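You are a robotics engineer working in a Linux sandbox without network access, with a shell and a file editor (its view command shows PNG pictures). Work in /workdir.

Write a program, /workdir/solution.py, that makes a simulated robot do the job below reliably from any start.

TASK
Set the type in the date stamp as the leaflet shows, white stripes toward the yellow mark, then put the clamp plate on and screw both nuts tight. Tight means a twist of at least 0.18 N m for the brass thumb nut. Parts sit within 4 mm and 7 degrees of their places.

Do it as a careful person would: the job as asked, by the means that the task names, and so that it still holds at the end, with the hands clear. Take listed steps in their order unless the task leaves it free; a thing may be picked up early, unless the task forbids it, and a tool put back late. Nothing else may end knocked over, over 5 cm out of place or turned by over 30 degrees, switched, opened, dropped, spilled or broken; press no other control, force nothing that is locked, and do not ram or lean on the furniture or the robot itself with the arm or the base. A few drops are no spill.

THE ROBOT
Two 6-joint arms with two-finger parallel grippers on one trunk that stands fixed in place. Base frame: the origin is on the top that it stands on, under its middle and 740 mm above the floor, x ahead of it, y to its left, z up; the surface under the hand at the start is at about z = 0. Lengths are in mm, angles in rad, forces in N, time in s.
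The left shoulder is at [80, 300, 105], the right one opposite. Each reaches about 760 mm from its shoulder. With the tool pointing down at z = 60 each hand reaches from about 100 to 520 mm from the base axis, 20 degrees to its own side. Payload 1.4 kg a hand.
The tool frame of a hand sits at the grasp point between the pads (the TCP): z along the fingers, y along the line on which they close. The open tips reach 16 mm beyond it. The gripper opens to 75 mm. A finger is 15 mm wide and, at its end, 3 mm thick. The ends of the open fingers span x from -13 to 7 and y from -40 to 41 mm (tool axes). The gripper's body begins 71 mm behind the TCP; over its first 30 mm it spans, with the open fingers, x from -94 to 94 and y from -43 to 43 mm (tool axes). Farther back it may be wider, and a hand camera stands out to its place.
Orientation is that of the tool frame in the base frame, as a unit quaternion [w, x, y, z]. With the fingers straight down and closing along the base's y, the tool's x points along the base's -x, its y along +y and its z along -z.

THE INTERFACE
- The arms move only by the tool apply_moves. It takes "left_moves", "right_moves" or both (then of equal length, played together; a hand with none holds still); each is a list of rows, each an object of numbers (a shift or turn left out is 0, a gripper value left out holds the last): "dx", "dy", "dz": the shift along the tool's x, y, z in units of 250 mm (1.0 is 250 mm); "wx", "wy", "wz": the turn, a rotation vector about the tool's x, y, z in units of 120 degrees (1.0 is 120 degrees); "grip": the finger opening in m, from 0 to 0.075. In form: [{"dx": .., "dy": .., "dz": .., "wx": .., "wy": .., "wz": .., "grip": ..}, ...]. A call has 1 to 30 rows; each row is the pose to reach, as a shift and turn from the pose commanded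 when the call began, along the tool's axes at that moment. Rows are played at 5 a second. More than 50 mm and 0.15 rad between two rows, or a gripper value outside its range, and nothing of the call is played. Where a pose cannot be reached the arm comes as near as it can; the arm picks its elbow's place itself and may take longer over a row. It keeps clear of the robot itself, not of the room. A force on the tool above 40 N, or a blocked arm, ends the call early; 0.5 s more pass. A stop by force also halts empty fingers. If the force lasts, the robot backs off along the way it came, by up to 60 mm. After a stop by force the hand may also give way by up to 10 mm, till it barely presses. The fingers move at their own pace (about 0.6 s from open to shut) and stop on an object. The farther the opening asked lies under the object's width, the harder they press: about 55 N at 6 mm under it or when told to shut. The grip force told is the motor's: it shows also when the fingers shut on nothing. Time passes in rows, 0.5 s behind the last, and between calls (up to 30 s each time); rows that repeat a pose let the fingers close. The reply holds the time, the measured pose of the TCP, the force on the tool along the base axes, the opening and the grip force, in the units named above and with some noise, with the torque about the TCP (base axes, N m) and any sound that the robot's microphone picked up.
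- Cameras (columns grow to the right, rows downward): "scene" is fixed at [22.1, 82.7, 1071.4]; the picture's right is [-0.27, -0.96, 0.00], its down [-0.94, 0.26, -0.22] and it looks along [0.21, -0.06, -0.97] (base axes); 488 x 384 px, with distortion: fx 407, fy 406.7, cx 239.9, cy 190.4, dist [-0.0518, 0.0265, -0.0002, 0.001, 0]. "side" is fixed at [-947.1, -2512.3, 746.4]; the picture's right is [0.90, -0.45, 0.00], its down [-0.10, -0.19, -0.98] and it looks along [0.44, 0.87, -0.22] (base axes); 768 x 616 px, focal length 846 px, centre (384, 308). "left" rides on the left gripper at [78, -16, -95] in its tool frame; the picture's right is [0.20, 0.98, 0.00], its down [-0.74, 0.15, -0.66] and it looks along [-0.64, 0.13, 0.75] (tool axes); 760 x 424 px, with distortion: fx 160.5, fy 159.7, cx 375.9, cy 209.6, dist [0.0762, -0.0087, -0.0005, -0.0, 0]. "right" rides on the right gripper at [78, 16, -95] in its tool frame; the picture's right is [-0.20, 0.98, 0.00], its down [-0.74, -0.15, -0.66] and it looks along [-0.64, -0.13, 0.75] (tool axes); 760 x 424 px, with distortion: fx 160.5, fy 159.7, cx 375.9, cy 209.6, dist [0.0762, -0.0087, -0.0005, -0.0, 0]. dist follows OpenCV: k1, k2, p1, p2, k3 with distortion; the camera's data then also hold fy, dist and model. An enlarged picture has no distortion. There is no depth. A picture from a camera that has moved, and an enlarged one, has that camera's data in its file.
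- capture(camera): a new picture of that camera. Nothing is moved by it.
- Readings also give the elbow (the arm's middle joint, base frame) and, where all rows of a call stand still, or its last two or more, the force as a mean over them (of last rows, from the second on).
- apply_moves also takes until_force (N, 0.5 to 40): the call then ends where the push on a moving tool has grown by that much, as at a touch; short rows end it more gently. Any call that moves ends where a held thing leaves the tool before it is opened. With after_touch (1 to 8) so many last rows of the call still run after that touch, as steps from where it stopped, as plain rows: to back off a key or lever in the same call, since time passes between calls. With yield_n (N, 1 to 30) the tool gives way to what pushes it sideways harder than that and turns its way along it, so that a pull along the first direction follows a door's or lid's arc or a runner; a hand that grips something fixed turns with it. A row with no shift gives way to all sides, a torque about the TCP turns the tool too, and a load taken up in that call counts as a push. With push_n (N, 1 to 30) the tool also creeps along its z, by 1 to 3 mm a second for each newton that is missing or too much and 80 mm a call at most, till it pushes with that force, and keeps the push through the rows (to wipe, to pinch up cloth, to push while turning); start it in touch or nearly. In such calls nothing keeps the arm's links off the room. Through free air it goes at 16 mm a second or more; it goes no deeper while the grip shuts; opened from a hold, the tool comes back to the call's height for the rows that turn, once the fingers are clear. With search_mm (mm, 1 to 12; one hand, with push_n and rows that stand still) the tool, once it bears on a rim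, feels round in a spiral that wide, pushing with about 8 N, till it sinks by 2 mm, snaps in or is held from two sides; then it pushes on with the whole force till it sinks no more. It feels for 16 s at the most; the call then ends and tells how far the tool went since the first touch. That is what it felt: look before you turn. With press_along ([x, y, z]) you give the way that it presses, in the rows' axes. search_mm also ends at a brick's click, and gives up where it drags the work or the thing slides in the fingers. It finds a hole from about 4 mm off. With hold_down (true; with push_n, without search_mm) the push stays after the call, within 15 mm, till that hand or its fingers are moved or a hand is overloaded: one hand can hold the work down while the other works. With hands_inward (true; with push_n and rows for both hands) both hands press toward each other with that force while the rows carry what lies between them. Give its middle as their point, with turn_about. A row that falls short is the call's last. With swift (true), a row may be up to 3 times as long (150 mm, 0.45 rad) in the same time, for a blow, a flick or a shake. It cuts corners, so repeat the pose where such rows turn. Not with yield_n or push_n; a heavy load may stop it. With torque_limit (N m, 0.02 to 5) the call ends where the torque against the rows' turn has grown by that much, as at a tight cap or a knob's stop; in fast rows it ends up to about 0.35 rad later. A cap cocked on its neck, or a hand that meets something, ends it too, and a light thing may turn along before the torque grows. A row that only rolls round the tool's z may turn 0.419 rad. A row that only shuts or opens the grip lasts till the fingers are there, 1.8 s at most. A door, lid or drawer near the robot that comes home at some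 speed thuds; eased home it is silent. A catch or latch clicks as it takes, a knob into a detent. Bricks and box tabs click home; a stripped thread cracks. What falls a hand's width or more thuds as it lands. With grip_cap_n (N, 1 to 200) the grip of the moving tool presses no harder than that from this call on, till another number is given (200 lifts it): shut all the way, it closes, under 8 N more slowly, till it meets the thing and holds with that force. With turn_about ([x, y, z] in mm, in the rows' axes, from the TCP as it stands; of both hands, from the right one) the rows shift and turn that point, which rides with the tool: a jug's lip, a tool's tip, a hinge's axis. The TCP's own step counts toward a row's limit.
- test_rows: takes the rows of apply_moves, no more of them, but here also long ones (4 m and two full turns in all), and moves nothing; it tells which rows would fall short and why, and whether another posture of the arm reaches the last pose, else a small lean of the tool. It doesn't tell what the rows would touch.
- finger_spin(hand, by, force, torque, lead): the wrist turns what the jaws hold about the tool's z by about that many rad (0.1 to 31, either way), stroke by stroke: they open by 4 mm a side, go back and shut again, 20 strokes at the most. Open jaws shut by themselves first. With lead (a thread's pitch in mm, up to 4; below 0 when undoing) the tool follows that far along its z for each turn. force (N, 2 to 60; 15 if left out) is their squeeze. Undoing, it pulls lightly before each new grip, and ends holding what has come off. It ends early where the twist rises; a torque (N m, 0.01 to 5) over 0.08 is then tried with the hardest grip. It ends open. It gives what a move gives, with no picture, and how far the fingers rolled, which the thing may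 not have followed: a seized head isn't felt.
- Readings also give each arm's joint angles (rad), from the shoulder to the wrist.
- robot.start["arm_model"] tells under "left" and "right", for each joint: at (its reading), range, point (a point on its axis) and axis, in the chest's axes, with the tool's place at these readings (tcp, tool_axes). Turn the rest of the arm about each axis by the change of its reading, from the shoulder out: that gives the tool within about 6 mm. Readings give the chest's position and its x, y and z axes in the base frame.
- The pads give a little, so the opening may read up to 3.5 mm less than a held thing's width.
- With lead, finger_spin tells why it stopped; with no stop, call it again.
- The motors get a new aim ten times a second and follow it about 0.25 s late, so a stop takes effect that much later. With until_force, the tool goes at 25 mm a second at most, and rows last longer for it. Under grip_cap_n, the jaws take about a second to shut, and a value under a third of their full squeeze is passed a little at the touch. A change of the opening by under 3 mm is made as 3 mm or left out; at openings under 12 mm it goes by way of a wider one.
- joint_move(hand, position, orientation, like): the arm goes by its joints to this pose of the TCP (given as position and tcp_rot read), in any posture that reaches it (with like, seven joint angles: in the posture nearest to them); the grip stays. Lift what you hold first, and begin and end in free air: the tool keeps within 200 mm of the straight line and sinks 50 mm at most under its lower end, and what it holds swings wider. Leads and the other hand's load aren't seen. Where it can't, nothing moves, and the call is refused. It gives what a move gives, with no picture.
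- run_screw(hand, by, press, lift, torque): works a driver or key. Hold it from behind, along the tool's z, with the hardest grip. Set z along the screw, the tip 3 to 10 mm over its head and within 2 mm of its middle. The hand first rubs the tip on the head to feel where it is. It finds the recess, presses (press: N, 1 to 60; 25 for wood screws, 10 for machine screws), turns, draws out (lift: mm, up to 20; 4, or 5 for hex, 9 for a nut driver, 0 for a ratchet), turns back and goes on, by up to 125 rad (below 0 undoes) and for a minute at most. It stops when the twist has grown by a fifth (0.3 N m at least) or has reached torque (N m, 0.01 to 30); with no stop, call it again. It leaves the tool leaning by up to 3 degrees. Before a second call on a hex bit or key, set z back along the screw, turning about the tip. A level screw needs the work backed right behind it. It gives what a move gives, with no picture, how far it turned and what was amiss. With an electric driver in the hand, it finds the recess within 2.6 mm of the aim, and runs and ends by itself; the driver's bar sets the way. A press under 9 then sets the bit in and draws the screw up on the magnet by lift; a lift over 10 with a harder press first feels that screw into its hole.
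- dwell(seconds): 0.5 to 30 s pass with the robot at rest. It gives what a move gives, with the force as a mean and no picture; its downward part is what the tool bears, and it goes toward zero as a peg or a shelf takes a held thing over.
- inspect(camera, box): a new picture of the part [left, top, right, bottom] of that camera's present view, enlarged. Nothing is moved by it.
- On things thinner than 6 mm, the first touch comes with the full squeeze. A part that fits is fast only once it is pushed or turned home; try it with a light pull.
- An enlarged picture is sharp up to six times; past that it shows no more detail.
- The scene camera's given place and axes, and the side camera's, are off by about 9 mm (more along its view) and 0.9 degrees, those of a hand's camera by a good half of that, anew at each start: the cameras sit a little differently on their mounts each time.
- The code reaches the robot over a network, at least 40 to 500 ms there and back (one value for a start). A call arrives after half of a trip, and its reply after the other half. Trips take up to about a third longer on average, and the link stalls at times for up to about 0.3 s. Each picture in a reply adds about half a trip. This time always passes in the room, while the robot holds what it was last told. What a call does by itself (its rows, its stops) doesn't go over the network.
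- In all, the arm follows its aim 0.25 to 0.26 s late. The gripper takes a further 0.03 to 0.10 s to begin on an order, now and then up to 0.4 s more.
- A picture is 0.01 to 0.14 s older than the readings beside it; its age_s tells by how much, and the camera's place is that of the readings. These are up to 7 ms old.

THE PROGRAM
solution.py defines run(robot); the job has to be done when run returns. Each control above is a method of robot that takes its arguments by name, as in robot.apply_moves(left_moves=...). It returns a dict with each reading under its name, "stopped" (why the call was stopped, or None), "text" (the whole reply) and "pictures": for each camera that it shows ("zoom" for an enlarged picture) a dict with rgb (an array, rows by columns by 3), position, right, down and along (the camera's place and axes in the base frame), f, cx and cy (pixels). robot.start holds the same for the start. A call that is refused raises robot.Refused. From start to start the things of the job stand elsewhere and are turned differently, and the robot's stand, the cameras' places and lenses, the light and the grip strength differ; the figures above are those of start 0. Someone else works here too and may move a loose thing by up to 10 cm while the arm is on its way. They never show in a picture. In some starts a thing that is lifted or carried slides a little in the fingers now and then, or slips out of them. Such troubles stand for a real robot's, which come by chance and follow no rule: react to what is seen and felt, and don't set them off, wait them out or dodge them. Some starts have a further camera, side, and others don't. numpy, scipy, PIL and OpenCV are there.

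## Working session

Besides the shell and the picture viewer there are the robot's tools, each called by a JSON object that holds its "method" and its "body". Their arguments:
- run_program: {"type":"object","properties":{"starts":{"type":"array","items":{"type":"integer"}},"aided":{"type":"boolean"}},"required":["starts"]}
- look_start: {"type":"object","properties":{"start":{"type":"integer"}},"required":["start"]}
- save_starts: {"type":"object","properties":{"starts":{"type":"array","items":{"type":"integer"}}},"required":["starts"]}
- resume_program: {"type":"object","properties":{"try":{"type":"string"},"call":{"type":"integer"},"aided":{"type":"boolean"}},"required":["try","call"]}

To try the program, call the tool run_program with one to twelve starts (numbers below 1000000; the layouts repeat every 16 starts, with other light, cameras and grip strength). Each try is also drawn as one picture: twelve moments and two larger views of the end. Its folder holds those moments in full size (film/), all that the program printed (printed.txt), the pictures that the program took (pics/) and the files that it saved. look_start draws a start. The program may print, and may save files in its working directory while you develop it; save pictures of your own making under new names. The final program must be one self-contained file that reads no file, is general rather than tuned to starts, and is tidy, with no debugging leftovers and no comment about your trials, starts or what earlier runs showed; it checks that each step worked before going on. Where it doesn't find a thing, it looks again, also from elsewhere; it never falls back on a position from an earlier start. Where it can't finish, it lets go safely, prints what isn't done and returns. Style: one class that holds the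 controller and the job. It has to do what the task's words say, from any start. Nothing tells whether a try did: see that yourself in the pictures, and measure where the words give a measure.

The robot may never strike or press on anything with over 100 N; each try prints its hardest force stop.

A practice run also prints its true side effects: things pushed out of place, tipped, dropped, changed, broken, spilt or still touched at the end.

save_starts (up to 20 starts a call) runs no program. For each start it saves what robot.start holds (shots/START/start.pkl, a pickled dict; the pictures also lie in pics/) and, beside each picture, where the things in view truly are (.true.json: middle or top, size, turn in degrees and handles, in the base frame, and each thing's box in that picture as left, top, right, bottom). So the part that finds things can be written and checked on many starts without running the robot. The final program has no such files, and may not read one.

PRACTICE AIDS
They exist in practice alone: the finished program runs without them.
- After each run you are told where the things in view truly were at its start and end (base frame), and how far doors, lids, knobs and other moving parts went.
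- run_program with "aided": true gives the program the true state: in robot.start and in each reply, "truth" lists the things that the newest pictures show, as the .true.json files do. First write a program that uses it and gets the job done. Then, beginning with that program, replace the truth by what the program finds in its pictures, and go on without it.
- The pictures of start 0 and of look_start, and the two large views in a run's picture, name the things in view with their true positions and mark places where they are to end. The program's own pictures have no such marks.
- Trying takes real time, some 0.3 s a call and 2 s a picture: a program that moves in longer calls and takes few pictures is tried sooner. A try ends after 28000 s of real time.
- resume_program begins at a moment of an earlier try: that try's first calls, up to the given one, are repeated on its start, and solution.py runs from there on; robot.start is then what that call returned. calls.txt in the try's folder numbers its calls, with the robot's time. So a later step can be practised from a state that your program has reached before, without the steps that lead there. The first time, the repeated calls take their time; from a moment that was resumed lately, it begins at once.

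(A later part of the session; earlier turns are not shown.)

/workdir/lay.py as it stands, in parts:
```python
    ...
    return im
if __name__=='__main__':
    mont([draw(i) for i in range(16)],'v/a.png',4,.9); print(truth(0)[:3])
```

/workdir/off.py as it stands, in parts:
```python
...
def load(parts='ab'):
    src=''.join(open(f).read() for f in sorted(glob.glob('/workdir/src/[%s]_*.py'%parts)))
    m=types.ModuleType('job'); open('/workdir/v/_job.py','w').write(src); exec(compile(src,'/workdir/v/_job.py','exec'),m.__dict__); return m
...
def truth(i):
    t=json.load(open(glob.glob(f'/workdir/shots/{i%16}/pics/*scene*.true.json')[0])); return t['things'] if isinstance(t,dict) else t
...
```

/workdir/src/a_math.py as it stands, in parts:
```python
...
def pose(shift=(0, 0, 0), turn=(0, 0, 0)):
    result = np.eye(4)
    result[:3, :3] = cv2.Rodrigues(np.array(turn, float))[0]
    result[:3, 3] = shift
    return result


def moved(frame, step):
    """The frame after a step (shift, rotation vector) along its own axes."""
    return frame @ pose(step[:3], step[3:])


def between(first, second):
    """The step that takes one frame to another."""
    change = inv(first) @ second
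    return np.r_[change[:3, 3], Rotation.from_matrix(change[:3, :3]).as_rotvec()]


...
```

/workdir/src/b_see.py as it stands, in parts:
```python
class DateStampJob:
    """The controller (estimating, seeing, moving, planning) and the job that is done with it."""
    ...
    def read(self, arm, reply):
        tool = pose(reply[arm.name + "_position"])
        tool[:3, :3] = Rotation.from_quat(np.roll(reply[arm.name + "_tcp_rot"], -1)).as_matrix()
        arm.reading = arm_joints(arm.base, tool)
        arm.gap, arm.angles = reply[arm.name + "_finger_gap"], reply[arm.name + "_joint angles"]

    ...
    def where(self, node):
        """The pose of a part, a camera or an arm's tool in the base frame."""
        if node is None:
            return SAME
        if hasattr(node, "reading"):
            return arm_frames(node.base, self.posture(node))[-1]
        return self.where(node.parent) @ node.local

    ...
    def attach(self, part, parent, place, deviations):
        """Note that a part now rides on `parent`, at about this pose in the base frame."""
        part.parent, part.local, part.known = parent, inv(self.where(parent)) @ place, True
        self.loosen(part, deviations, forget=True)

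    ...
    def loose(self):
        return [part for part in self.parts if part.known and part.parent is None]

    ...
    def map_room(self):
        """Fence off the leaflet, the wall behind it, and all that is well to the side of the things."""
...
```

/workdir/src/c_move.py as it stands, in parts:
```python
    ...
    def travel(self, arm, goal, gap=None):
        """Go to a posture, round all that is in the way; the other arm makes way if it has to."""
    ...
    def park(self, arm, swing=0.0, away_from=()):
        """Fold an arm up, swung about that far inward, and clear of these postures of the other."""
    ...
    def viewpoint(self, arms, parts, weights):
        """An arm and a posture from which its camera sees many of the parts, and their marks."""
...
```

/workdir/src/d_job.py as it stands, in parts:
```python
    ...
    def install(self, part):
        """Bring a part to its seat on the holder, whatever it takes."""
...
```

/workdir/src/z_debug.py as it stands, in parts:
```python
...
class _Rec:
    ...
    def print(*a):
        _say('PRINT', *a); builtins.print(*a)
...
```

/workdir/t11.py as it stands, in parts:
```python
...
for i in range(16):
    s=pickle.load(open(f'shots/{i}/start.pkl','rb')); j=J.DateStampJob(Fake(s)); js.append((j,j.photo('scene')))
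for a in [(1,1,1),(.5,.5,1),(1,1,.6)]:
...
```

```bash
            raise RuntimeError(f"there is no room to take the {part.name}")
        self.glide(arm, target @ pose(-9 * Z), pace=14)
        self.glide(arm, target, pace=5)
        self.grip(arm, 0)
        if not -4.5 < arm.gap - grasp.width < 2.5:
            self.grip(arm, gap)
            self.loosen(part, (4, 4, 0, 0, 0, 0.2))
            raise RuntimeError(f"the {part.name} wasn't gripped as planned")
        self.take_hold(arm, part)
        self.glide(arm, pose(6 * Z) @ target @ pose(-2 * Z), pace=5, free=False)
        self.glide(arm, pose(4 * Z) @ target @ pose(-38 * Z), pace=16)
        self.check_hold(arm)
        part.failures.pop()

    def take_hold(self, arm, part):
        """The pads centre what they grip and turn it square to the closing line."""
        local = inv(self.where(arm)) @ self.where(part)
        closing = local[1, :3]
        axis = unit(closing * (1, 1, 0)) if part in self.nuts else np.rint(closing)
        centre = carry(local, [part.shape.centre])[0] * (1, 0, 1)
        local = pose(centre) @ pose(turn=np.cross(local[:3, :3] @ axis, Y)) @ pose(-local[:3, 3]) @ local
        self.attach(part, arm, self.where(arm) @ local @ pose(-part.shape.centre), (1.5, 0.5, 1.5, 0.01, 0.03, 0.01))
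        arm.held, arm.width = part, arm.gap

    def check_hold(self, arm):
        """See how the part sits in the fingers now: it may have slid."""
        part = arm.held
        if arm.gap > arm.width - 4:
            view = self.close_up(arm.name, part)
            for slide in (0.5, 4):
                self.loosen(part, slide * np.array([1, 0.1, 1, 0.003, 0.03, 0.003]))
                if self.track(part, view):
                    return view
        raise RuntimeError(f"the {part.name} isn't in the fingers as it should be")

    def release(self, arm, parent, place, deviations, gap):
        self.grip(arm, gap)
        self.attach(arm.held, parent, place, deviations)
        arm.held = None

    def set_down(self, arm, place):
        """Put the held part on the table."""
        part = arm.held
        self.travel(arm, self.reach(arm, pose(4 * Z) @ place @ inv(part.local) @ pose(-38 * Z)))
        self.check_hold(arm)
        target = place @ inv(part.local)
        self.glide(arm, pose(3 * Z) @ target @ pose(-5 * Z), pace=14)
        self.glide(arm, pose(-0.7 * Z) @ target, pace=4, free=False)
        self.release(arm, None, place, (2, 2, 0.4, 0.004, 0.004, 0.04), arm.width + 16)
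        self.glide(arm, target @ pose(-42 * Z), pace=14)

    def look_at_holder(self, arm):
        self.loosen(self.holder, (0.3, 0.3, 0, 0, 0, 0.002))
        if not self.look(arm.name, self.holder):
            self.holder.known = False
            raise RuntimeError("the holder isn't where it was")

    def approach(self, arm, back, hover, end):
        """Come to a hover from `back` so that each joint already runs as it will on the way to `end`."""
        back, hover, end = self.reach(arm, np.array([back, hover, end]))
        way = np.sign(np.where(abs(end - hover) > 0.003, end - hover, hover - back))
        wound = hover - way * np.maximum(way * (hover - back), 0.009)
        self.follow(arm, [wound, wound])
        self.follow(arm, [hover], pace=7)

    def miss(self, part, seat):
        """How a part lies off its seat: shift and turn along the holder's axes."""
        offset = between(self.where(self.holder) @ seat, self.where(part))
        return np.r_[seat[:3, :3] @ offset[:3], seat[:3, :3] @ offset[3:]]

    def insert_block(self, arm, seat):
        """Line a block up over its slot, and lower it."""
        part = arm.held
        outward = np.sign(seat[0, 3] - self.blocks[0].places[0][0, 3])

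        def tool(x, z):
            return self.where(self.holder) @ pose((x * outward, 0, z)) @ seat @ inv(part.local)

        self.travel(arm, self.reach(arm, tool(4, 42)))
        self.look_at_holder(arm)
        self.check_hold(arm)
        depth = HOLDER_TOP - SLOT_FLOOR
        for _ in range(6):
            self.approach(arm, tool(5, 36), tool(0.3, depth + 3), tool(0.3, 0))
            self.look_at_holder(arm)
            self.check_hold(arm)
            miss = self.miss(part, seat)
            if abs(miss[0]) < 1.2 and abs(miss[1]) < 0.7 and abs(miss[5]) < 0.03:
                self.glide(arm, tool(0.3, depth - 5), pace=3, free=False)
                if self.miss(part, seat)[2] < depth - 2.5:
                    self.glide(arm, tool(0.3, -1), pace=3, free=False)
                    if self.miss(part, seat)[2] < 3:
                        break
            self.glide(arm, tool(1.5, depth + 8), pace=8, free=False)
        else:
            raise RuntimeError(f"the {part.name} doesn't go into its slot")
        self.release(arm, self.holder, self.where(self.holder) @ seat, (1, 0.5, 1, 0.03, 0.03, 0.02), arm.width + 10)
        self.glide(arm, pose(42 * Z) @ self.where(arm), pace=12)
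        self.look_at_holder(arm)
        self.look(arm.name, part)

    def seated(self, part):
        if not part.known or part.parent is not self.holder:
            return False
        misses = [self.miss(part, seat @ twin) for seat in part.places for twin in part.shape.twins]
        return any(norm(miss[:3]) < 3.3 and norm(miss[3:5 if part in self.nuts else 6]) < 0.1 for miss in misses)

    def recover(self, arm):
        """After a mishap: get clear, and find out whether the hand still holds its part."""
        if arm.held is not None and arm.gap < arm.width - 4:
            arm.held.known, arm.held.parent, arm.held = False, None, None
        tool = self.where(arm)
        if tool[2, 3] < 85:
            for back in (pose((85 - tool[2, 3]) * Z) @ tool, tool @ pose(-40 * Z)):
                if self.leeway(arm, arm_joints(arm.base, back)) > 0.02:
                    self.glide(arm, back, pace=12, free=False)
                    break
        self.regain(arm)

    def install(self, part):
        """Bring a part to its seat on the holder, whatever it takes."""
        troubles = 0
        for _ in range(20):
            try:
                if troubles:
                    for arm in self.arms:
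                        self.recover(arm)
                if self.seated(part):
                    return
                self.locate(part)
                move = self.plan(part)
                if move is None:
                    raise RuntimeError(f"no way to handle the {part.name} was found")
                if part.parent not in self.arms:
                    self.pick(part, move)
                elif not move.seated:
                    self.set_down(part.parent, move.place)
                else:
                    self.insert_block(part.parent, move.place)
            except RuntimeError as trouble:
                print(f"Trouble: {trouble}.")
                troubles += 1
                if troubles > 8:
                    break
        raise RuntimeError(f"the {part.name} isn't in its place")

    def run(self):
        self.survey()
        for block in self.blocks:
            self.install(block)


def run(robot):
    DateStampJob(robot).run()
E
cat > src/z_debug.py <<'E'


# ======================= DEBUG TAIL (not part of the final program) =======================
import pickle as _pk, time as _time, os as _os, traceback as _tb
np.set_printoptions(precision=2, suppress=True, linewidth=200)
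_TR = []


class _Rec:
    def __init__(s, robot):
        s._r, s.start, s.Refused, s.log, s.t = robot, robot.start, robot.Refused, [], 0

    def __getattr__(s, name):
        def f(**kw):
            try:
                r = getattr(s._r, name)(**kw)
            except s._r.Refused as e:
                s.log.append((name, kw, {'refused': str(e)})); _say('REFUSED', name, e); raise
            s.log.append((name, kw, {k: (v if k != 'pictures' else {n: {a: b for a, b in p.items() if a != 'rgb'} for n, p in v.items()}) for k, v in r.items()}))
            s.t = r.get('t', s.t)
            extra = [l for l in r['text'].split('\n') if not l.startswith(('left_', 'right_', 'chest', 't:', 'left joints', 'right joints')) and 'of its own' not in l]
            if extra or r['stopped']: _say('  REPLY', name, r['stopped'], extra)
            return r
        return f


def _say(*a):
    r = _STATE.get('rec')
    line = ('%4d p%-3d %6.1f ' % (len(r.log), sum(e[0] == 'inspect' for e in r.log), r.t) if r else '') + ' '.join(str(x) for x in a)
    with open('trace.txt', 'a') as f: f.write(line + '\n')


_STATE = {}


def _p6(M):
    return np.r_[M[:3, 3], np.degrees(Rotation.from_matrix(M[:3, :3]).as_rotvec())].round(1)


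def _instrument():
    C = DateStampJob
    def wrap(name, after=None, before=None):
        orig = getattr(C, name)
        def f(self, *a, **k):
            if before: before(self, *a, **k)
            r = orig(self, *a, **k)
            if after: after(self, r, *a, **k)
            return r
        setattr(C, name, f)
    def after_fit(self, fit, part, view, expected, spread):
        n = sum(e[0] == 'inspect' for e in self.robot.log)
        if fit is None:
            _say('    fit', part.name, view.name, None); return
        d = between(expected, fit.seen)
        _say('    fit', part.name, view.name, 'sup %.2f share %.2f surp %.1f' % (fit.support, fit.share, fit.surprise), np.r_[d[:3], np.degrees(d[3:])].round(1))
        _STATE.setdefault('fits', []).append((n, part.name, fit.outline.pixel.astype(np.float32), self.convincing(fit)))
    wrap('fit', after_fit)
    wrap('identify', lambda s, r, v, b, c: _say('   identify', c, b.spot.round(), r and r.name, r and _p6(s.where(r)), r and r.facing))
    wrap('look', lambda s, r, n, p: _say('   look', n, p.name, r, _p6(p.local), 'facing', p.facing))
    wrap('plan', lambda s, r, p: _say(' plan', p.name, r and ({'seated': r.seated, 'place': _p6(r.place)} if hasattr(r, 'place') else (r.arm.name, _p6(r.tool), r.width))))
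    wrap('follow', lambda s, r, arm, ps, *a, **k: _say('    follow', arm.name, _p6(s.where(arm))[:3], 'err', (s.where(arm) - arm_frames(arm.base, ps[-1])[-1])[:3, 3].round(1), 'mrad', (1e3 * (s.posture(arm) - ps[-1])).round(), arm.rising, 'gap', arm.gap, 'F', s.robot.log[-1][2].get(arm.name + '_contact_force')))
    wrap('grip', lambda s, r, arm, g: _say('    grip', arm.name, g, arm.gap))
    wrap('miss', lambda s, r, p, seat: norm(r[3:]) < 0.2 and _say('   miss', p.name, np.r_[r[:3], np.degrees(r[3:])].round(2)))
    wrap('check_hold', lambda s, r, arm: _say('   hold', _p6(inv(arm.held.local))))
    wrap('find_leaflet', lambda s, r, v: _say(' leaflet', r, _p6(s.where(s.cameras['scene']) @ s.leaflet.seen)))
    for name in [n for n in ('search', 'visit', 'pick', 'set_down', 'insert_block', 'recover', 'park', 'discover', 'fit_plate', 'start_nut', 'tighten', 'drag', 'check_type') if hasattr(C, n)]:
        wrap(name, before=lambda s, *a, _n=name, **k: _say(' >', _n, *[getattr(x, 'name', x) for x in a if isinstance(x, (str, float, int)) or hasattr(x, 'name')]))
    def checkpoint(self, part):
        n = len(self.robot.log) + _STATE.get('base', 0)
        _say('INSTALL', part.name, 'call', n, 'offsets', [np.degrees(a.offset).round(1) for a in self.arms])
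        _pk.dump({k: v for k, v in vars(self).items() if k != 'robot'}, open('ck_%d.pkl' % n, 'wb'))
    wrap('install', before=checkpoint)


def run(robot):
    global print
    import builtins
    def print(*a):
        _say('PRINT', *a); builtins.print(*a)
    rec = _STATE['rec'] = _Rec(robot)
    _instrument()
    t0 = _time.time()
    try:
        if _RESUME:
            job = DateStampJob.__new__(DateStampJob); vars(job).update(_pk.load(open(_RESUME, 'rb'))); job.robot = rec
            _STATE['base'] = int(_RESUME.split('_')[-1].split('.')[0])
            for p in job.parts:
                p.shape = (block_shape(p.shape.colour, BLOCK_LENGTHS[p.name.split()[1]]) if 'block' in p.name else nut_shape() if 'nut' in p.name else plate_shape() if 'plate' in p.name else holder_shape())
            fresh = _Rec(robot); fresh.start = _pk.load(open('/workdir/shots/0/start.pkl', 'rb'))
            for p, q in zip(job.parts, DateStampJob(fresh).parts): p.places = q.places
            job.survey = lambda: None
        else:
            job = DateStampJob(rec)
        _HOOK(job)
    except Exception:
        _say(_tb.format_exc()); print(_tb.format_exc()[-600:])
    finally:
        _say('END', [(p.name, p.known, getattr(p.parent, 'name', None), _p6(job.where(p))) for p in job.parts])
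        _pk.dump((rec.log, _STATE.get('fits')), open('log.pkl', 'wb'))
        builtins.print('sim %.0f s, wall %.0f s, %d calls' % (rec.t, _time.time() - t0, len(rec.log)))
E
cat > build.py <<'E'
import sys,glob
# python3 build.py [final | debug [resume.pkl] [hook.py]]
src=''.join(open(f).read() for f in sorted(glob.glob('/workdir/src/[a-y]_*.py')))
if sys.argv[1:2]!=['final']:
    res=[a for a in sys.argv[1:] if a.endswith('.pkl')]; hook=[a for a in sys.argv[1:] if a.endswith('.py')]
    src+=open('/workdir/src/z_debug.py').read()+'\n\n_RESUME = %r\n'%('/workdir/'+res[0] if res else None)
    src+=open(hook[0]).read() if hook else 'def _HOOK(job): job.run()\n'
compile(src,'solution.py','exec'); open('/workdir/solution.py','w').write(src); print(len(src.split('\n')),'lines')
E
python3 build.py
```

```text
1574 lines
```

```bash
cd /workdir; cat > dry.py <<'E'
from off import *
from scipy.spatial.transform import Rotation
J=load('abcd')
class Kin:
    class Refused(Exception): pass
    def __init__(s,start): s.start=start; s.r={k:v for k,v in start.items() if k!='pictures'}; s.r['text']=''; s.r['stopped']=None; s.t=0; s.cmd={}
    def put(s,h,M):
        s.cmd[h]=M; s.r[h+'_position']=M[:3,3]; s.r[h+'_tcp_rot']=np.roll(Rotation.from_matrix(M[:3,:3]).as_quat(),1)
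    def joint_move(s,hand,position,orientation,like):
        M=J.pose(position); M[:3,:3]=Rotation.from_quat(np.roll(orientation,-1)).as_matrix(); s.put(hand,M); s.t+=1; return s.r
    def apply_moves(s,left_moves=None,right_moves=None,**k):
        h='left' if left_moves else 'right'; rows=left_moves or right_moves; M0=s.cmd[h]; last=M0
        for r in rows:
            M=J.moved(M0,np.array([r[a] for a in('dx','dy','dz','wx','wy','wz')])*np.repeat([250,np.radians(120)],3)); d=J.between(last,M); last=M
            assert np.linalg.norm(d[:3])<50 and np.linalg.norm(d[3:])<.15,d
            if 'grip' in r: s.r[h+'_finger_gap']=r['grip']*1000 or s.width
        s.put(h,M); s.t+=.7+.2*len(rows); return s.r
def make(i):
    s=pickle.load(open(f'shots/{i}/start.pkl','rb')); R=Kin(s); j=J.DateStampJob(R); tr=truth(i); nuts=iter(j.nuts)
    for a in j.arms: a.lag*=0
    for t in tr:
        M=J.pose(t['centre'][:2]+[0],np.radians(t['yaw'])*J.Z); n=t['name']
        if 'leaflet' in n: j.leaflet=J.Record(score=1,seen=np.linalg.inv(j.where(j.cameras['scene']))@M); continue
        p=next(nuts) if 'nut' in n else j.holder if 'holder' in n else [p for p in j.parts if p.name==n][0]
        j.attach(p,None,M,[1]*6); p.facing=2
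    for p in j.parts:
        if not p.known: print('  (not in truth)',p.name); j.attach(p,None,J.pose((300,100,0)),[1]*6); p.facing=2
    j.map_room(); j.look=lambda *a:True; j.check_hold=lambda a:None; j.close_up=lambda *a:None
    pick=j.pick; j.moves=[]
    def pk(part,g): R.width=g.width; j.moves.append(part.name.replace(' block','')[0:7].replace(' ','')+':'+g.arm.name[0]+'%d'%np.degrees(np.arccos(-(j.where(part)@g.tool)[2,2].clip(-1,1)))); pick(part,g)
    j.pick=pk; return j,R
if __name__=='__main__':
  for i in map(int,sys.argv[1:]) if sys.argv[1:] else range(16):
    t0=time.time(); j,R=make(i)
    try:
        for a in j.arms: j.park(a)
        for a in j.arms*2: st=j.viewpoint([a],j.loose(),np.ones(len(j.loose()))); j.travel(a,st.posture,75); j.park(a)
        for b in j.blocks: j.install(b)
    except RuntimeError as e: print('FAIL',e)
    print(i,'sim %.0f cpu %.0f'%(R.t,time.time()-t0),len(j.moves),' '.join(j.moves),flush=True)
E
python3 dry.py 0 1 2>&1 | tail -30
```

```text
0 sim 240 cpu 2 9 redday:r0 redmon:l0 redyea:r0 redyea:r0 redwor:l0 blueda:r0 bluemo:r0 blueye:l0 bluewo:r0
1 sim 228 cpu 2 9 redday:r0 redmon:l0 redyea:r0 redwor:r12 blueda:l0 bluemo:r0 blueye:r0 bluewo:r0 bluewo:r0
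```

```bash
cd /workdir; python3 dry.py 2>&1 | uniq -c | cut -c1-220| tail -60
```

```text
      1 0 sim 240 cpu 2 9 redday:r0 redmon:l0 redyea:r0 redyea:r0 redwor:l0 blueda:r0 bluemo:r0 blueye:l0 bluewo:r0
      1 1 sim 228 cpu 2 9 redday:r0 redmon:l0 redyea:r0 redwor:r12 blueda:l0 bluemo:r0 blueye:r0 bluewo:r0 bluewo:r0
      9 Trouble: no way to handle the blue day block was found.
      1 FAIL the blue day block isn't in its place
      1 2 sim 105 cpu 3 4 redday:l0 redmon:l0 redyea:l0 redwor:l0
      8 Trouble: no way is free for the right arm.
      9 Trouble: no way to handle the blue year block was found.
      1 FAIL the blue year block isn't in its place
      1 3 sim 235 cpu 84 10 redday:l0 redmon:r24 redmon:l0 redyea:l24 redyea:l0 redwor:r42 redwor:l0 blueda:l0 bluemo:r12 bluemo:l0
      1 4 sim 240 cpu 3 10 redday:l0 redmon:l12 redyea:l0 redwor:l24 redwor:l0 blueda:l0 bluemo:r0 bluemo:l0 blueye:l0 bluewo:l11
      1 5 sim 244 cpu 2 10 redday:r0 redmon:l0 redyea:r11 redwor:l0 redwor:l0 blueda:l11 bluemo:r0 blueye:r24 blueye:r0 bluewo:r0
      9 Trouble: no way is free for the left arm.
      1 FAIL the red year block isn't in its place
      1 6 sim 89 cpu 35 11 redday:l0 redmon:l0 redyea:l34 redyea:l34 redyea:l34 redyea:l34 redyea:l34 redyea:l34 redyea:l34 redyea:l34 redyea:l34
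      9 Trouble: a pose is out of the left arm's reach.
      1 FAIL the red month block isn't in its place
      1 7 sim 66 cpu 1 2 redday:r0 redmon:l12
      1 FAIL no way is free for the right arm
      1 8 sim 13 cpu 0 0 
      1 FAIL no way is free for the right arm
      1 9 sim 9 cpu 0 0 
      1 FAIL no way is free for the right arm
      1 10 sim 11 cpu 0 0 
      1 11 sim 257 cpu 2 11 redday:r42 redday:l0 redmon:l0 redyea:r11 redyea:l0 redwor:l0 blueda:l0 bluemo:l0 blueye:l0 bluewo:r0 bluewo:l0
      1 12 sim 196 cpu 1 8 redday:r0 redmon:r0 redyea:r0 redwor:r0 blueda:l0 bluemo:l0 blueye:l0 bluewo:r0
      1 Trouble: no way is free for the left arm.
      1 Trouble: there is no room to take the blue word block.
      1 13 sim 208 cpu 3 10 redday:l0 redmon:l11 redyea:l0 redwor:l0 blueda:l0 bluemo:l0 blueye:l0 bluewo:l0 bluewo:l0 bluewo:l12
      1 FAIL no way is free for the right arm
      1 14 sim 11 cpu 0 0 
      9 Trouble: no way is free for the left arm.
      1 FAIL the red day block isn't in its place
      1 15 sim 26 cpu 1 9 redday:l0 redday:l0 redday:l0 redday:l0 redday:l0 redday:l0 redday:l0 redday:l0 redday:l0
```

{"method": "run_program", "body": {"starts": [1,0,11,8]}}

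```text
start 1: the program ran to its end; ended at 10 s after 18 calls; force stops 0; side effects: none; picture: runs/011_start1/film.png
truly, at the start (base frame, mm): type holder middle [214.0, -59.0, 24.0], turned -4.0 degrees; red word block middle [299.0, -159.0, 17.0], turned -122.0 degrees; red day block middle [301.0, -211.0, 17.0], turned -173.0 degrees; red month block middle [359.0, 27.0, 17.0], turned -131.0 degrees; red year block middle [393.0, -255.0, 17.0], turned -23.0 degrees; blue word block middle [424.0, -343.0, 17.0], turned -167.0 degrees; blue day block middle [206.0, 204.0, 17.0], turned -26.0 degrees; blue month block middle [306.0, -273.0, 17.0], turned -3.0 degrees; blue year block middle [152.0, 58.0, 17.0], turned -90.0 degrees; clamp plate middle [452.0, 30.0, 4.0], turned -103.0 degrees; brass thumb nut middle [351.0, 209.0, 7.0], turned 105.0 degrees; brass thumb nut middle [352.0, -181.0, 7.0], turned -179.0 degrees; date stamp leaflet middle [629.0, -50.0, 133.0], turned -90.0 degrees
truly, at the end (base frame, mm): type holder middle [214.0, -59.0, 24.0], turned -4.0 degrees; red word block middle [299.0, -159.0, 17.0], turned -122.0 degrees; red day block middle [301.0, -211.0, 17.0], turned -173.0 degrees; red month block middle [359.0, 27.0, 17.0], turned -131.0 degrees; red year block middle [393.0, -255.0, 17.0], turned -23.0 degrees; blue word block middle [424.0, -343.0, 17.0], turned -167.0 degrees; blue day block middle [206.0, 204.0, 17.0], turned -26.0 degrees; blue month block middle [306.0, -273.0, 17.0], turned -3.0 degrees; blue year block middle [152.0, 58.0, 17.0], turned -90.0 degrees; clamp plate middle [452.0, 30.0, 4.0], turned -103.0 degrees; brass thumb nut middle [351.0, 209.0, 7.0], turned 105.0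 degrees; brass thumb nut middle [352.0, -181.0, 7.0], turned -179.0 degrees; date stamp leaflet middle [629.0, -50.0, 133.0], turned -90.0 degrees
(self, *a, **k)
  File "solution.py", line 1103, in park
    self.follow(arm, [*np.repeat(path[:-1], 2, 0), path[-1]])
    ~~~~~~~~~~~^^^^^^^^^^^^^^^^^^^^^^^^^^^^^^^^^^^^^^^^^^^^^^
  File "solution.py", line 1515, in f
    r = orig(self, *a, **k)
  File "solution.py", line 1037, in follow
    self.play(arm, self.subdivide(arm, commands, 47, 0.142)[1:], gap)
    ~~~~~~~~~^^^^^^^^^^^^^^^^^^^^^^^^^^^^^^^^^^^^^^^^^^^^^^^^^^^^^^^^
  File "solution.py", line 1023, in play
    raise RuntimeError(f"the {arm.name} arm stopped short ({reply['stopped']})")
RuntimeError: the left arm stopped short (None)

sim 10 s, wall 16 s, 18 calls

start 0: the program ran to its end; ended at 4 s after 3 calls; force stops 0; side effects: none; picture: runs/011_start0/film.png
truly, at the start (base frame, mm): type holder middle [228.0, -118.0, 24.0], turned 6.0 degrees; red word block middle [346.0, 195.0, 17.0], turned -168.0 degrees; red day block middle [154.0, -296.0, 17.0], turned -116.0 degrees; red month block middle [467.0, 222.0, 17.0], turned -11.0 degrees; red year block middle [442.0, -394.0, 17.0], turned 132.0 degrees; blue word block middle [388.0, -358.0, 17.0], turned 81.0 degrees; blue day block middle [137.0, -32.0, 17.0], turned 34.0 degrees; blue month block middle [208.0, -363.0, 17.0], turned -119.0 degrees; blue year block middle [339.0, 28.0, 17.0], turned -135.0 degrees; clamp plate middle [427.0, -133.0, 4.0], turned -85.0 degrees; brass thumb nut middle [239.0, -22.0, 7.0], turned 37.0 degrees; brass thumb nut middle [299.0, -377.0, 7.0], turned 62.0 degrees; date stamp leaflet middle [603.0, -245.0, 133.0], turned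 -89.0 degrees
truly, at the end (base frame, mm): type holder middle [228.0, -118.0, 24.0], turned 6.0 degrees; red word block middle [346.0, 195.0, 17.0], turned -168.0 degrees; red day block middle [154.0, -296.0, 17.0], turned -116.0 degrees; red month block middle [467.0, 222.0, 17.0], turned -11.0 degrees; red year block middle [442.0, -394.0, 17.0], turned 132.0 degrees; blue word block middle [388.0, -358.0, 17.0], turned 81.0 degrees; blue day block middle [137.0, -32.0, 17.0], turned 34.0 degrees; blue month block middle [208.0, -363.0, 17.0], turned -119.0 degrees; blue year block middle [339.0, 28.0, 17.0], turned -135.0 degrees; clamp plate middle [427.0, -133.0, 4.0], turned -85.0 degrees; brass thumb nut middle [239.0, -22.0, 7.0], turned 37.0 degrees; brass thumb nut middle [299.0, -377.0, 7.0], turned 62.0 degrees; date stamp leaflet middle [603.0, -245.0, 133.0], turned -89.0 degrees
~~~~~^^
  File "solution.py", line 1265, in survey
    self.follow(arm, self.rest_postures(arm, [-0.8 * arm.side]))
    ~~~~~~~~~~~^^^^^^^^^^^^^^^^^^^^^^^^^^^^^^^^^^^^^^^^^^^^^^^^^
  File "solution.py", line 1515, in f
    r = orig(self, *a, **k)
  File "solution.py", line 1037, in follow
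    self.play(arm, self.subdivide(arm, commands, 47, 0.142)[1:], gap)
    ~~~~~~~~~^^^^^^^^^^^^^^^^^^^^^^^^^^^^^^^^^^^^^^^^^^^^^^^^^^^^^^^^
  File "solution.py", line 1023, in play
    raise RuntimeError(f"the {arm.name} arm stopped short ({reply['stopped']})")
RuntimeError: the left arm stopped short (None)

sim 4 s, wall 3 s, 3 calls

start 11: the program ran to its end; ended at 8 s after 15 calls; force stops 0; side effects: none; picture: runs/011_start11/film.png
truly, at the start (base frame, mm): type holder middle [319.0, 165.0, 24.0], turned -91.0 degrees; red word block middle [299.0, 436.0, 17.0], turned -69.0 degrees; red day block middle [564.0, -104.0, 17.0], turned 165.0 degrees; red month block middle [350.0, 510.0, 17.0], turned 149.0 degrees; red year block middle [486.0, -47.0, 17.0], turned -132.0 degrees; blue word block middle [207.0, -209.0, 17.0], turned -113.0 degrees; blue day block middle [414.0, 340.0, 17.0], turned 74.0 degrees; blue month block middle [407.0, 8.0, 17.0], turned -143.0 degrees; blue year block middle [183.0, 207.0, 17.0], turned -14.0 degrees; clamp plate middle [417.0, 180.0, 4.0], turned 83.0 degrees; brass thumb nut middle [230.0, 123.0, 7.0], turned 42.0 degrees; brass thumb nut middle [493.0, 212.0, 7.0], turned 117.0 degrees; date stamp leaflet middle [629.0, 150.0, 133.0], turned -90.0 degrees
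truly, at the end (base frame, mm): type holder middle [319.0, 165.0, 24.0], turned -91.0 degrees; red word block middle [299.0, 436.0, 17.0], turned -69.0 degrees; red day block middle [564.0, -104.0, 17.0], turned 165.0 degrees; red month block middle [350.0, 510.0, 17.0], turned 149.0 degrees; red year block middle [486.0, -47.0, 17.0], turned -132.0 degrees; blue word block middle [207.0, -209.0, 17.0], turned -113.0 degrees; blue day block middle [414.0, 340.0, 17.0], turned 74.0 degrees; blue month block middle [407.0, 8.0, 17.0], turned -143.0 degrees; blue year block middle [183.0, 207.0, 17.0], turned -14.0 degrees; clamp plate middle [417.0, 180.0, 4.0], turned 83.0 degrees; brass thumb nut middle [230.0, 123.0, 7.0], turned 42.0 degrees; brass thumb nut middle [493.0, 212.0, 7.0], turned 117.0 degrees; date stamp leaflet middle [629.0, 150.0, 133.0], turned -90.0 degrees
(self, *a, **k)
  File "solution.py", line 1103, in park
    self.follow(arm, [*np.repeat(path[:-1], 2, 0), path[-1]])
    ~~~~~~~~~~~^^^^^^^^^^^^^^^^^^^^^^^^^^^^^^^^^^^^^^^^^^^^^^
  File "solution.py", line 1515, in f
    r = orig(self, *a, **k)
  File "solution.py", line 1037, in follow
    self.play(arm, self.subdivide(arm, commands, 47, 0.142)[1:], gap)
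    ~~~~~~~~~^^^^^^^^^^^^^^^^^^^^^^^^^^^^^^^^^^^^^^^^^^^^^^^^^^^^^^^^
  File "solution.py", line 1023, in play
    raise RuntimeError(f"the {arm.name} arm stopped short ({reply['stopped']})")
RuntimeError: the left arm stopped short (None)

sim 8 s, wall 13 s, 15 calls

start 8: the program ran to its end; ended at 16 s after 21 calls; force stops 0; side effects: none; picture: runs/011_start8/film.png
truly, at the start (base frame, mm): type holder middle [252.0, 220.0, 24.0], turned -178.0 degrees; red word block middle [345.0, 345.0, 17.0], turned -37.0 degrees; red day block middle [269.0, -150.0, 17.0], turned -23.0 degrees; red month block middle [339.0, 415.0, 17.0], turned 143.0 degrees; red year block middle [413.0, 317.0, 17.0], turned -19.0 degrees; blue word block middle [145.0, 26.0, 17.0], turned -90.0 degrees; blue day block middle [536.0, 379.0, 17.0], turned -167.0 degrees; blue month block middle [194.0, -31.0, 17.0], turned 152.0 degrees; blue year block middle [588.0, 426.0, 17.0], turned -28.0 degrees; clamp plate middle [441.0, 57.0, 4.0], turned 46.0 degrees; brass thumb nut middle [527.0, 290.0, 7.0], turned -5.0 degrees; brass thumb nut middle [293.0, 16.0, 7.0], turned -46.0 degrees; date stamp leaflet middle [551.0, -56.0, 133.0], turned -135.0 degrees
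truly, at the end (base frame, mm): type holder middle [252.0, 220.0, 24.0], turned -178.0 degrees; red word block middle [345.0, 345.0, 17.0], turned -37.0 degrees; red day block middle [269.0, -150.0, 17.0], turned -23.0 degrees; red month block middle [339.0, 415.0, 17.0], turned 143.0 degrees; red year block middle [413.0, 317.0, 17.0], turned -19.0 degrees; blue word block middle [145.0, 26.0, 17.0], turned -90.0 degrees; blue day block middle [536.0, 379.0, 17.0], turned -167.0 degrees; blue month block middle [194.0, -31.0, 17.0], turned 152.0 degrees; blue year block middle [588.0, 426.0, 17.0], turned -28.0 degrees; clamp plate middle [441.0, 57.0, 4.0], turned 46.0 degrees; brass thumb nut middle [527.0, 290.0, 7.0], turned -5.0 degrees; brass thumb nut middle [293.0, 16.0, 7.0], turned -46.0 degrees; date stamp leaflet middle [551.0, -56.0, 133.0], turned -135.0 degrees
(self, *a, **k)
  File "solution.py", line 1103, in park
    self.follow(arm, [*np.repeat(path[:-1], 2, 0), path[-1]])
    ~~~~~~~~~~~^^^^^^^^^^^^^^^^^^^^^^^^^^^^^^^^^^^^^^^^^^^^^^
  File "solution.py", line 1515, in f
    r = orig(self, *a, **k)
  File "solution.py", line 1037, in follow
    self.play(arm, self.subdivide(arm, commands, 47, 0.142)[1:], gap)
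    ~~~~~~~~~^^^^^^^^^^^^^^^^^^^^^^^^^^^^^^^^^^^^^^^^^^^^^^^^^^^^^^^^
  File "solution.py", line 1023, in play
    raise RuntimeError(f"the {arm.name} arm stopped short ({reply['stopped']})")
RuntimeError: the left arm stopped short (None)

sim 16 s, wall 21 s, 21 calls
```

```bash
cd /workdir; cut -c1-220 runs/011_start1/trace.txt | head -50; python3 - <<'E'
import pickle
for s in (1,0):
    L,_=pickle.load(open(f'/workdir/runs/011_start{s}/log.pkl','rb'))
    for n,kw,r in L[-2:]: print(n,{k:(v if not isinstance(v,list) or len(v)<8 else (len(v),v[-1])) for k,v in kw.items()}); print('\n'.join(l for l in r['text'].split('\n') if 'left' in l))
E
```

```text
   1 p1      0.0  leaflet 0.8468974087353325 [610. -30.   0.  -0.  -0. -93.]
   1 p1      0.0  > search
   1 p1      0.0  > discover scene
   3 p3      0.0     fit clamp plate scene sup 0.97 share 1.00 surp 0.9 [ -2.6  -6.7 -20.4   0.1   0.    0.7]
   4 p4      0.0     fit holder scene sup 0.98 share 1.00 surp 0.3 [-1.7 -0.4 -2.1  0.   0.2  0.4]
   5 p5      0.0     fit red word block scene sup 0.81 share 1.00 surp 0.5 [ 0.5  1.2 -3.8  0.   0.1 -2.1]
   5 p5      0.0     fit red word block scene sup 0.73 share 1.00 surp 0.6 [-0.7  1.1  3.6 -0.   0.1  2.1]
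   5 p5      0.0    identify red [ 283. -153.   12.] red word block [ 282.  -150.    -0.    -0.     0.    57.9] 0
   5 p5      0.0     fit red day block scene sup 0.89 share 1.00 surp 0.6 [ 1.1 -2.6 -7.  -0.2  0.4 -0.1]
   5 p5      0.0     fit red day block scene sup 0.76 share 1.00 surp 0.7 [ 1.4  2.3  6.6 -0.3 -0.4 -0.1]
   5 p5      0.0    identify red [ 286. -205.   12.] red day block [ 283.6 -199.3   -0.    -0.1    0.1    7.6] 0
   5 p5      0.0     fit blue month block scene sup 0.82 share 1.00 surp 0.9 [ 1.6 -3.  -7.7 -0.1  0.3 -2.5]
   5 p5      0.0     fit blue month block scene sup 0.55 share 1.00 surp 0.7 [ 2.2  3.3  8.7 -0.1 -0.1  2.4]
   5 p5      0.0     fit blue day block scene sup 0.43 share 1.00 surp 6.2 [-2.4 -2.7 -0.6 -0.   4.7 -0.4]
   5 p5      0.0    identify blue [ 290. -263.   12.] blue month block [ 288.7 -260.4   -0.1   -0.1    0.    -2.4] 0
   5 p5      0.0     fit nut 1 scene sup 0.99 share 1.00 surp 2.6 [ -9.2  -1.7 -26.6   0.   -0.1  -0. ]
   5 p5      0.0     fit nut 1 scene sup 0.42 share 1.00 surp 5.1 [ 35.    1.3 -12.2   0.8  -0.1  -0. ]
   5 p5      0.0    identify brass [ 334. -168.   12.] nut 1 [ 335.7 -170.9   -0.1    0.1    0.     0. ] 0
   6 p6      0.0     fit red year block scene sup 0.79 share 1.00 surp 0.4 [-3.6  2.2 -8.4  0.1 -0.2 -0.8]
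   6 p6      0.0     fit red year block scene sup 0.52 share 1.00 surp 2.7 [-24.6   6.2 -10.8   0.4   0.2   0.6]
   6 p6      0.0     fit red year block scene sup 0.52 share 1.00 surp 2.7 [ 24.6  -6.2 -10.8  -0.4  -0.2   0.6]
   6 p6      0.0    identify red [ 378. -246.   12.] red year block [ 376.3 -244.3   -0.1   -0.1   -0.   -23.5] 0
   6 p6      0.0    identify blue [ 409. -334.   12.] None None None
   7 p7      0.0    identify blue [ 243. -980.   12.] None None None
   7 p7      0.0    identify blue [ 236. -999.   12.] None None None
   7 p7      0.0    identify blue [  312. -1069.    12.] None None None
   7 p7      0.0    identify blue [  348. -1016.    12.] None None None
   7 p7      0.0    identify blue [ 408. -979.   12.] None None None
   8 p8      0.0     fit nut 2 scene sup 1.00 share 1.00 surp 2.4 [  6.    1.  -26.1   0.1  -0.   -0. ]
   8 p8      0.0     fit nut 2 scene sup 0.38 share 1.00 surp 6.6 [33.  -0.3 -6.5  0.5 -0.1 -0. ]
   8 p8      0.0    identify brass [335. 221.  12.] nut 2 [335.3 222.8  -0.1  -0.    0.1   0. ] 0
  10 p10     0.0     fit red month block scene sup 0.85 share 1.00 surp 0.7 [-0.1  0.7 -2.3  0.1  0.1 -3. ]
  10 p10     0.0     fit red month block scene sup 0.78 share 1.00 surp 0.7 [-0.3 -0.7  2.5  0.  -0.   3. ]
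  10 p10     0.0     fit red day block scene sup 0.44 share 1.00 surp 19.4 [-67.2 -14.3  -8.7   0.3  -0.5   0. ]
  10 p10     0.0    identify red [344.  40.  12.] red month block [342.8  39.9  -0.   -0.   -0.1  49.5] 0
  12 p12     0.0     fit blue year block scene sup 0.95 share 1.00 surp 5.7 [ -2.1  -0.9 -15.6   1.    0.9   0.1]
  12 p12     0.0     fit blue year block scene sup 0.89 share 1.00 surp 3.5 [ 2.9 -1.2 23.6 -0.   0.6 -0.2]
  12 p12     0.0     fit blue year block scene sup 0.65 share 1.00 surp 4.2 [-21.6  -0.9  -1.   -1.3   0.8   0.5]
  12 p12     0.0    identify blue [135.  72.  12.] blue year block [135.2  74.   -0.1  -0.6  -0.1 -89.9] 0
  14 p14     0.0    identify blue [ 235. -984.   12.] None None None
  14 p14     0.0    identify blue [ 250. -967.   12.] None None None
  14 p14     0.0    identify blue [  291. -1039.    12.] None None None
  14 p14     0.0    identify blue [  330. -1012.    12.] None None None
  14 p14     0.0    identify blue [  319. -1062.    12.] None None None
  14 p14     0.0    identify blue [  373. -1004.    12.] None None None
  14 p14     0.0    identify blue [ 361. -967.   12.] None None None
  14 p14     0.0    identify blue [ 400. -964.   12.] None None None
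  15 p15     0.0    identify blue [ 235. -985.   12.] None None None
  15 p15     0.0    identify blue [ 250. -966.   12.] None None None
  15 p15     0.0    identify blue [  292. -1039.    12.] None None None
joint_move {'hand': 'left', 'position': [391.8999999999999, 295.90000000000003, 113.79999999999995], 'like': [0.007, 0.442, 0.0, 1.335, 1.401, 1.564, 0.01], 'orientation': [-0.018996476480388956, -0.0009998145515994223, 0.9998145515994225, -0.002999443654798267]}
left_position: [391.9, 295.7, 113.7]
left_tcp_rot: [-0.019, -0.001, 1.0, -0.004]
left_contact_force: [-0.8, -0.1, -0.4]
left_moment: [-0.02, -0.01, 0.02]
left_finger_gap: 74.9
left_gripper_force: 0.0
left_joint angles: [0.009, 0.442, 0.0, 1.335, 1.401, 1.564, 0.01]
left_elbow: [193.1, 299.0, 344.1]
apply_moves {'left_moves': [{'dx': 0.11233171439635543, 'dy': 0.01486329247861795, 'dz': -0.08446613170815272, 'wx': -0.0030312698406119573, 'wy': -0.0030459083763218343, 'wz': 0.0011535313447983441}, {'dx': 0.21552999174409432, 'dy': 0.017830985606037984, 'dz': -0.1507357017615484, 'wx': -0.0037883770341424843, 'wy': -0.00659729096826562, 'wz': 0.0013312740463189972}, {'dx': 0.3245291087698636, 'dy': 0.020614657954014775, 'dz': -0.20691981134893922, 'wx': -0.004571457438975528, 'wy': -0.01021136699372602, 'wz': 0.0015060941692491535}, {'dx': 0.43846236939111916, 'dy': 0.023187168488766247, 'dz': -0.25220417876691303, 'wx': -0.005382102110126494, 'wy': -0.013892288871605766, 'wz': 0.00167784627573215}, {'dx': 0.5563310392699945, 'dy': 0.0255250496760998, 'dz': -0.28581384508745067, 'wx': -0.006222012017091805, 'wy': -0.01764437117941632, 'wz': 0.001846355059908085}]}
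left_position: [294.2, 299.6, 176.9]
left_tcp_rot: [-0.001, 0.001, 1.0, -0.001]
left_contact_force: [2.5, -0.7, 2.6]
left_moment: [0.0, -0.05, 0.05]
left_finger_gap: 74.9
left_gripper_force: 0.1
left_joint angles: [0.0, 0.04, 0.0, 1.578, 1.525, 1.569, -0.002]
left_elbow: [91.0, 300.0, 369.1]
left hand out of reach, approached as far as the arm can: row 4 (row 4: joint 4 at its end (1 is at the shoulder); short by 6.0 mm and 0.0 rad)
left joints allow a turn about the tool's z of: [1.571, -1.571]
joint_move {'hand': 'left', 'position': [397.9, 295.6000000000001, 106.40000000000015], 'like': [0.009, 0.442, 0.0, 1.361, 1.353, 1.564, 0.012], 'orientation': [-0.0059998530054020584, -0.0019999510018006766, 0.9999755009003383, -0.0029999265027010153]}
left_position: [398.0, 295.3, 106.3]
left_tcp_rot: [-0.006, -0.002, 1.0, -0.003]
left_contact_force: [0.6, -0.3, -0.8]
left_moment: [0.02, -0.01, 0.0]
left_finger_gap: 75.0
left_gripper_force: 0.1
left_joint angles: [0.009, 0.442, 0.0, 1.361, 1.351, 1.564, 0.012]
left_elbow: [192.9, 299.1, 343.9]
apply_moves {'left_moves': (8, {'dx': 0.8111111713258902, 'dy': -0.5411234901726829, 'dz': -0.323239277941872, 'wx': -0.00838892952897333, 'wy': -0.005138725873451927, 'wz': 0.3895899489024784})}
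left_position: [241.1, 162.1, 178.4]
left_tcp_rot: [0.007, 0.318, 0.948, 0.0]
left_contact_force: [3.2, -1.3, 2.3]
left_moment: [-0.1, -0.03, 0.1]
left_finger_gap: 75.0
left_gripper_force: 0.0
left_joint angles: [0.653, 0.007, 0.0, 1.604, 1.52, 1.574, 0.003]
left_elbow: [76.9, 286.9, 368.9]
left hand out of reach, approached as far as the arm can: row 7 (row 7: joint 4 at its end (1 is at the shoulder); short by 11.0 mm and 0.035 rad)
left joints allow a turn about the tool's z of: [1.396, -1.396]
```

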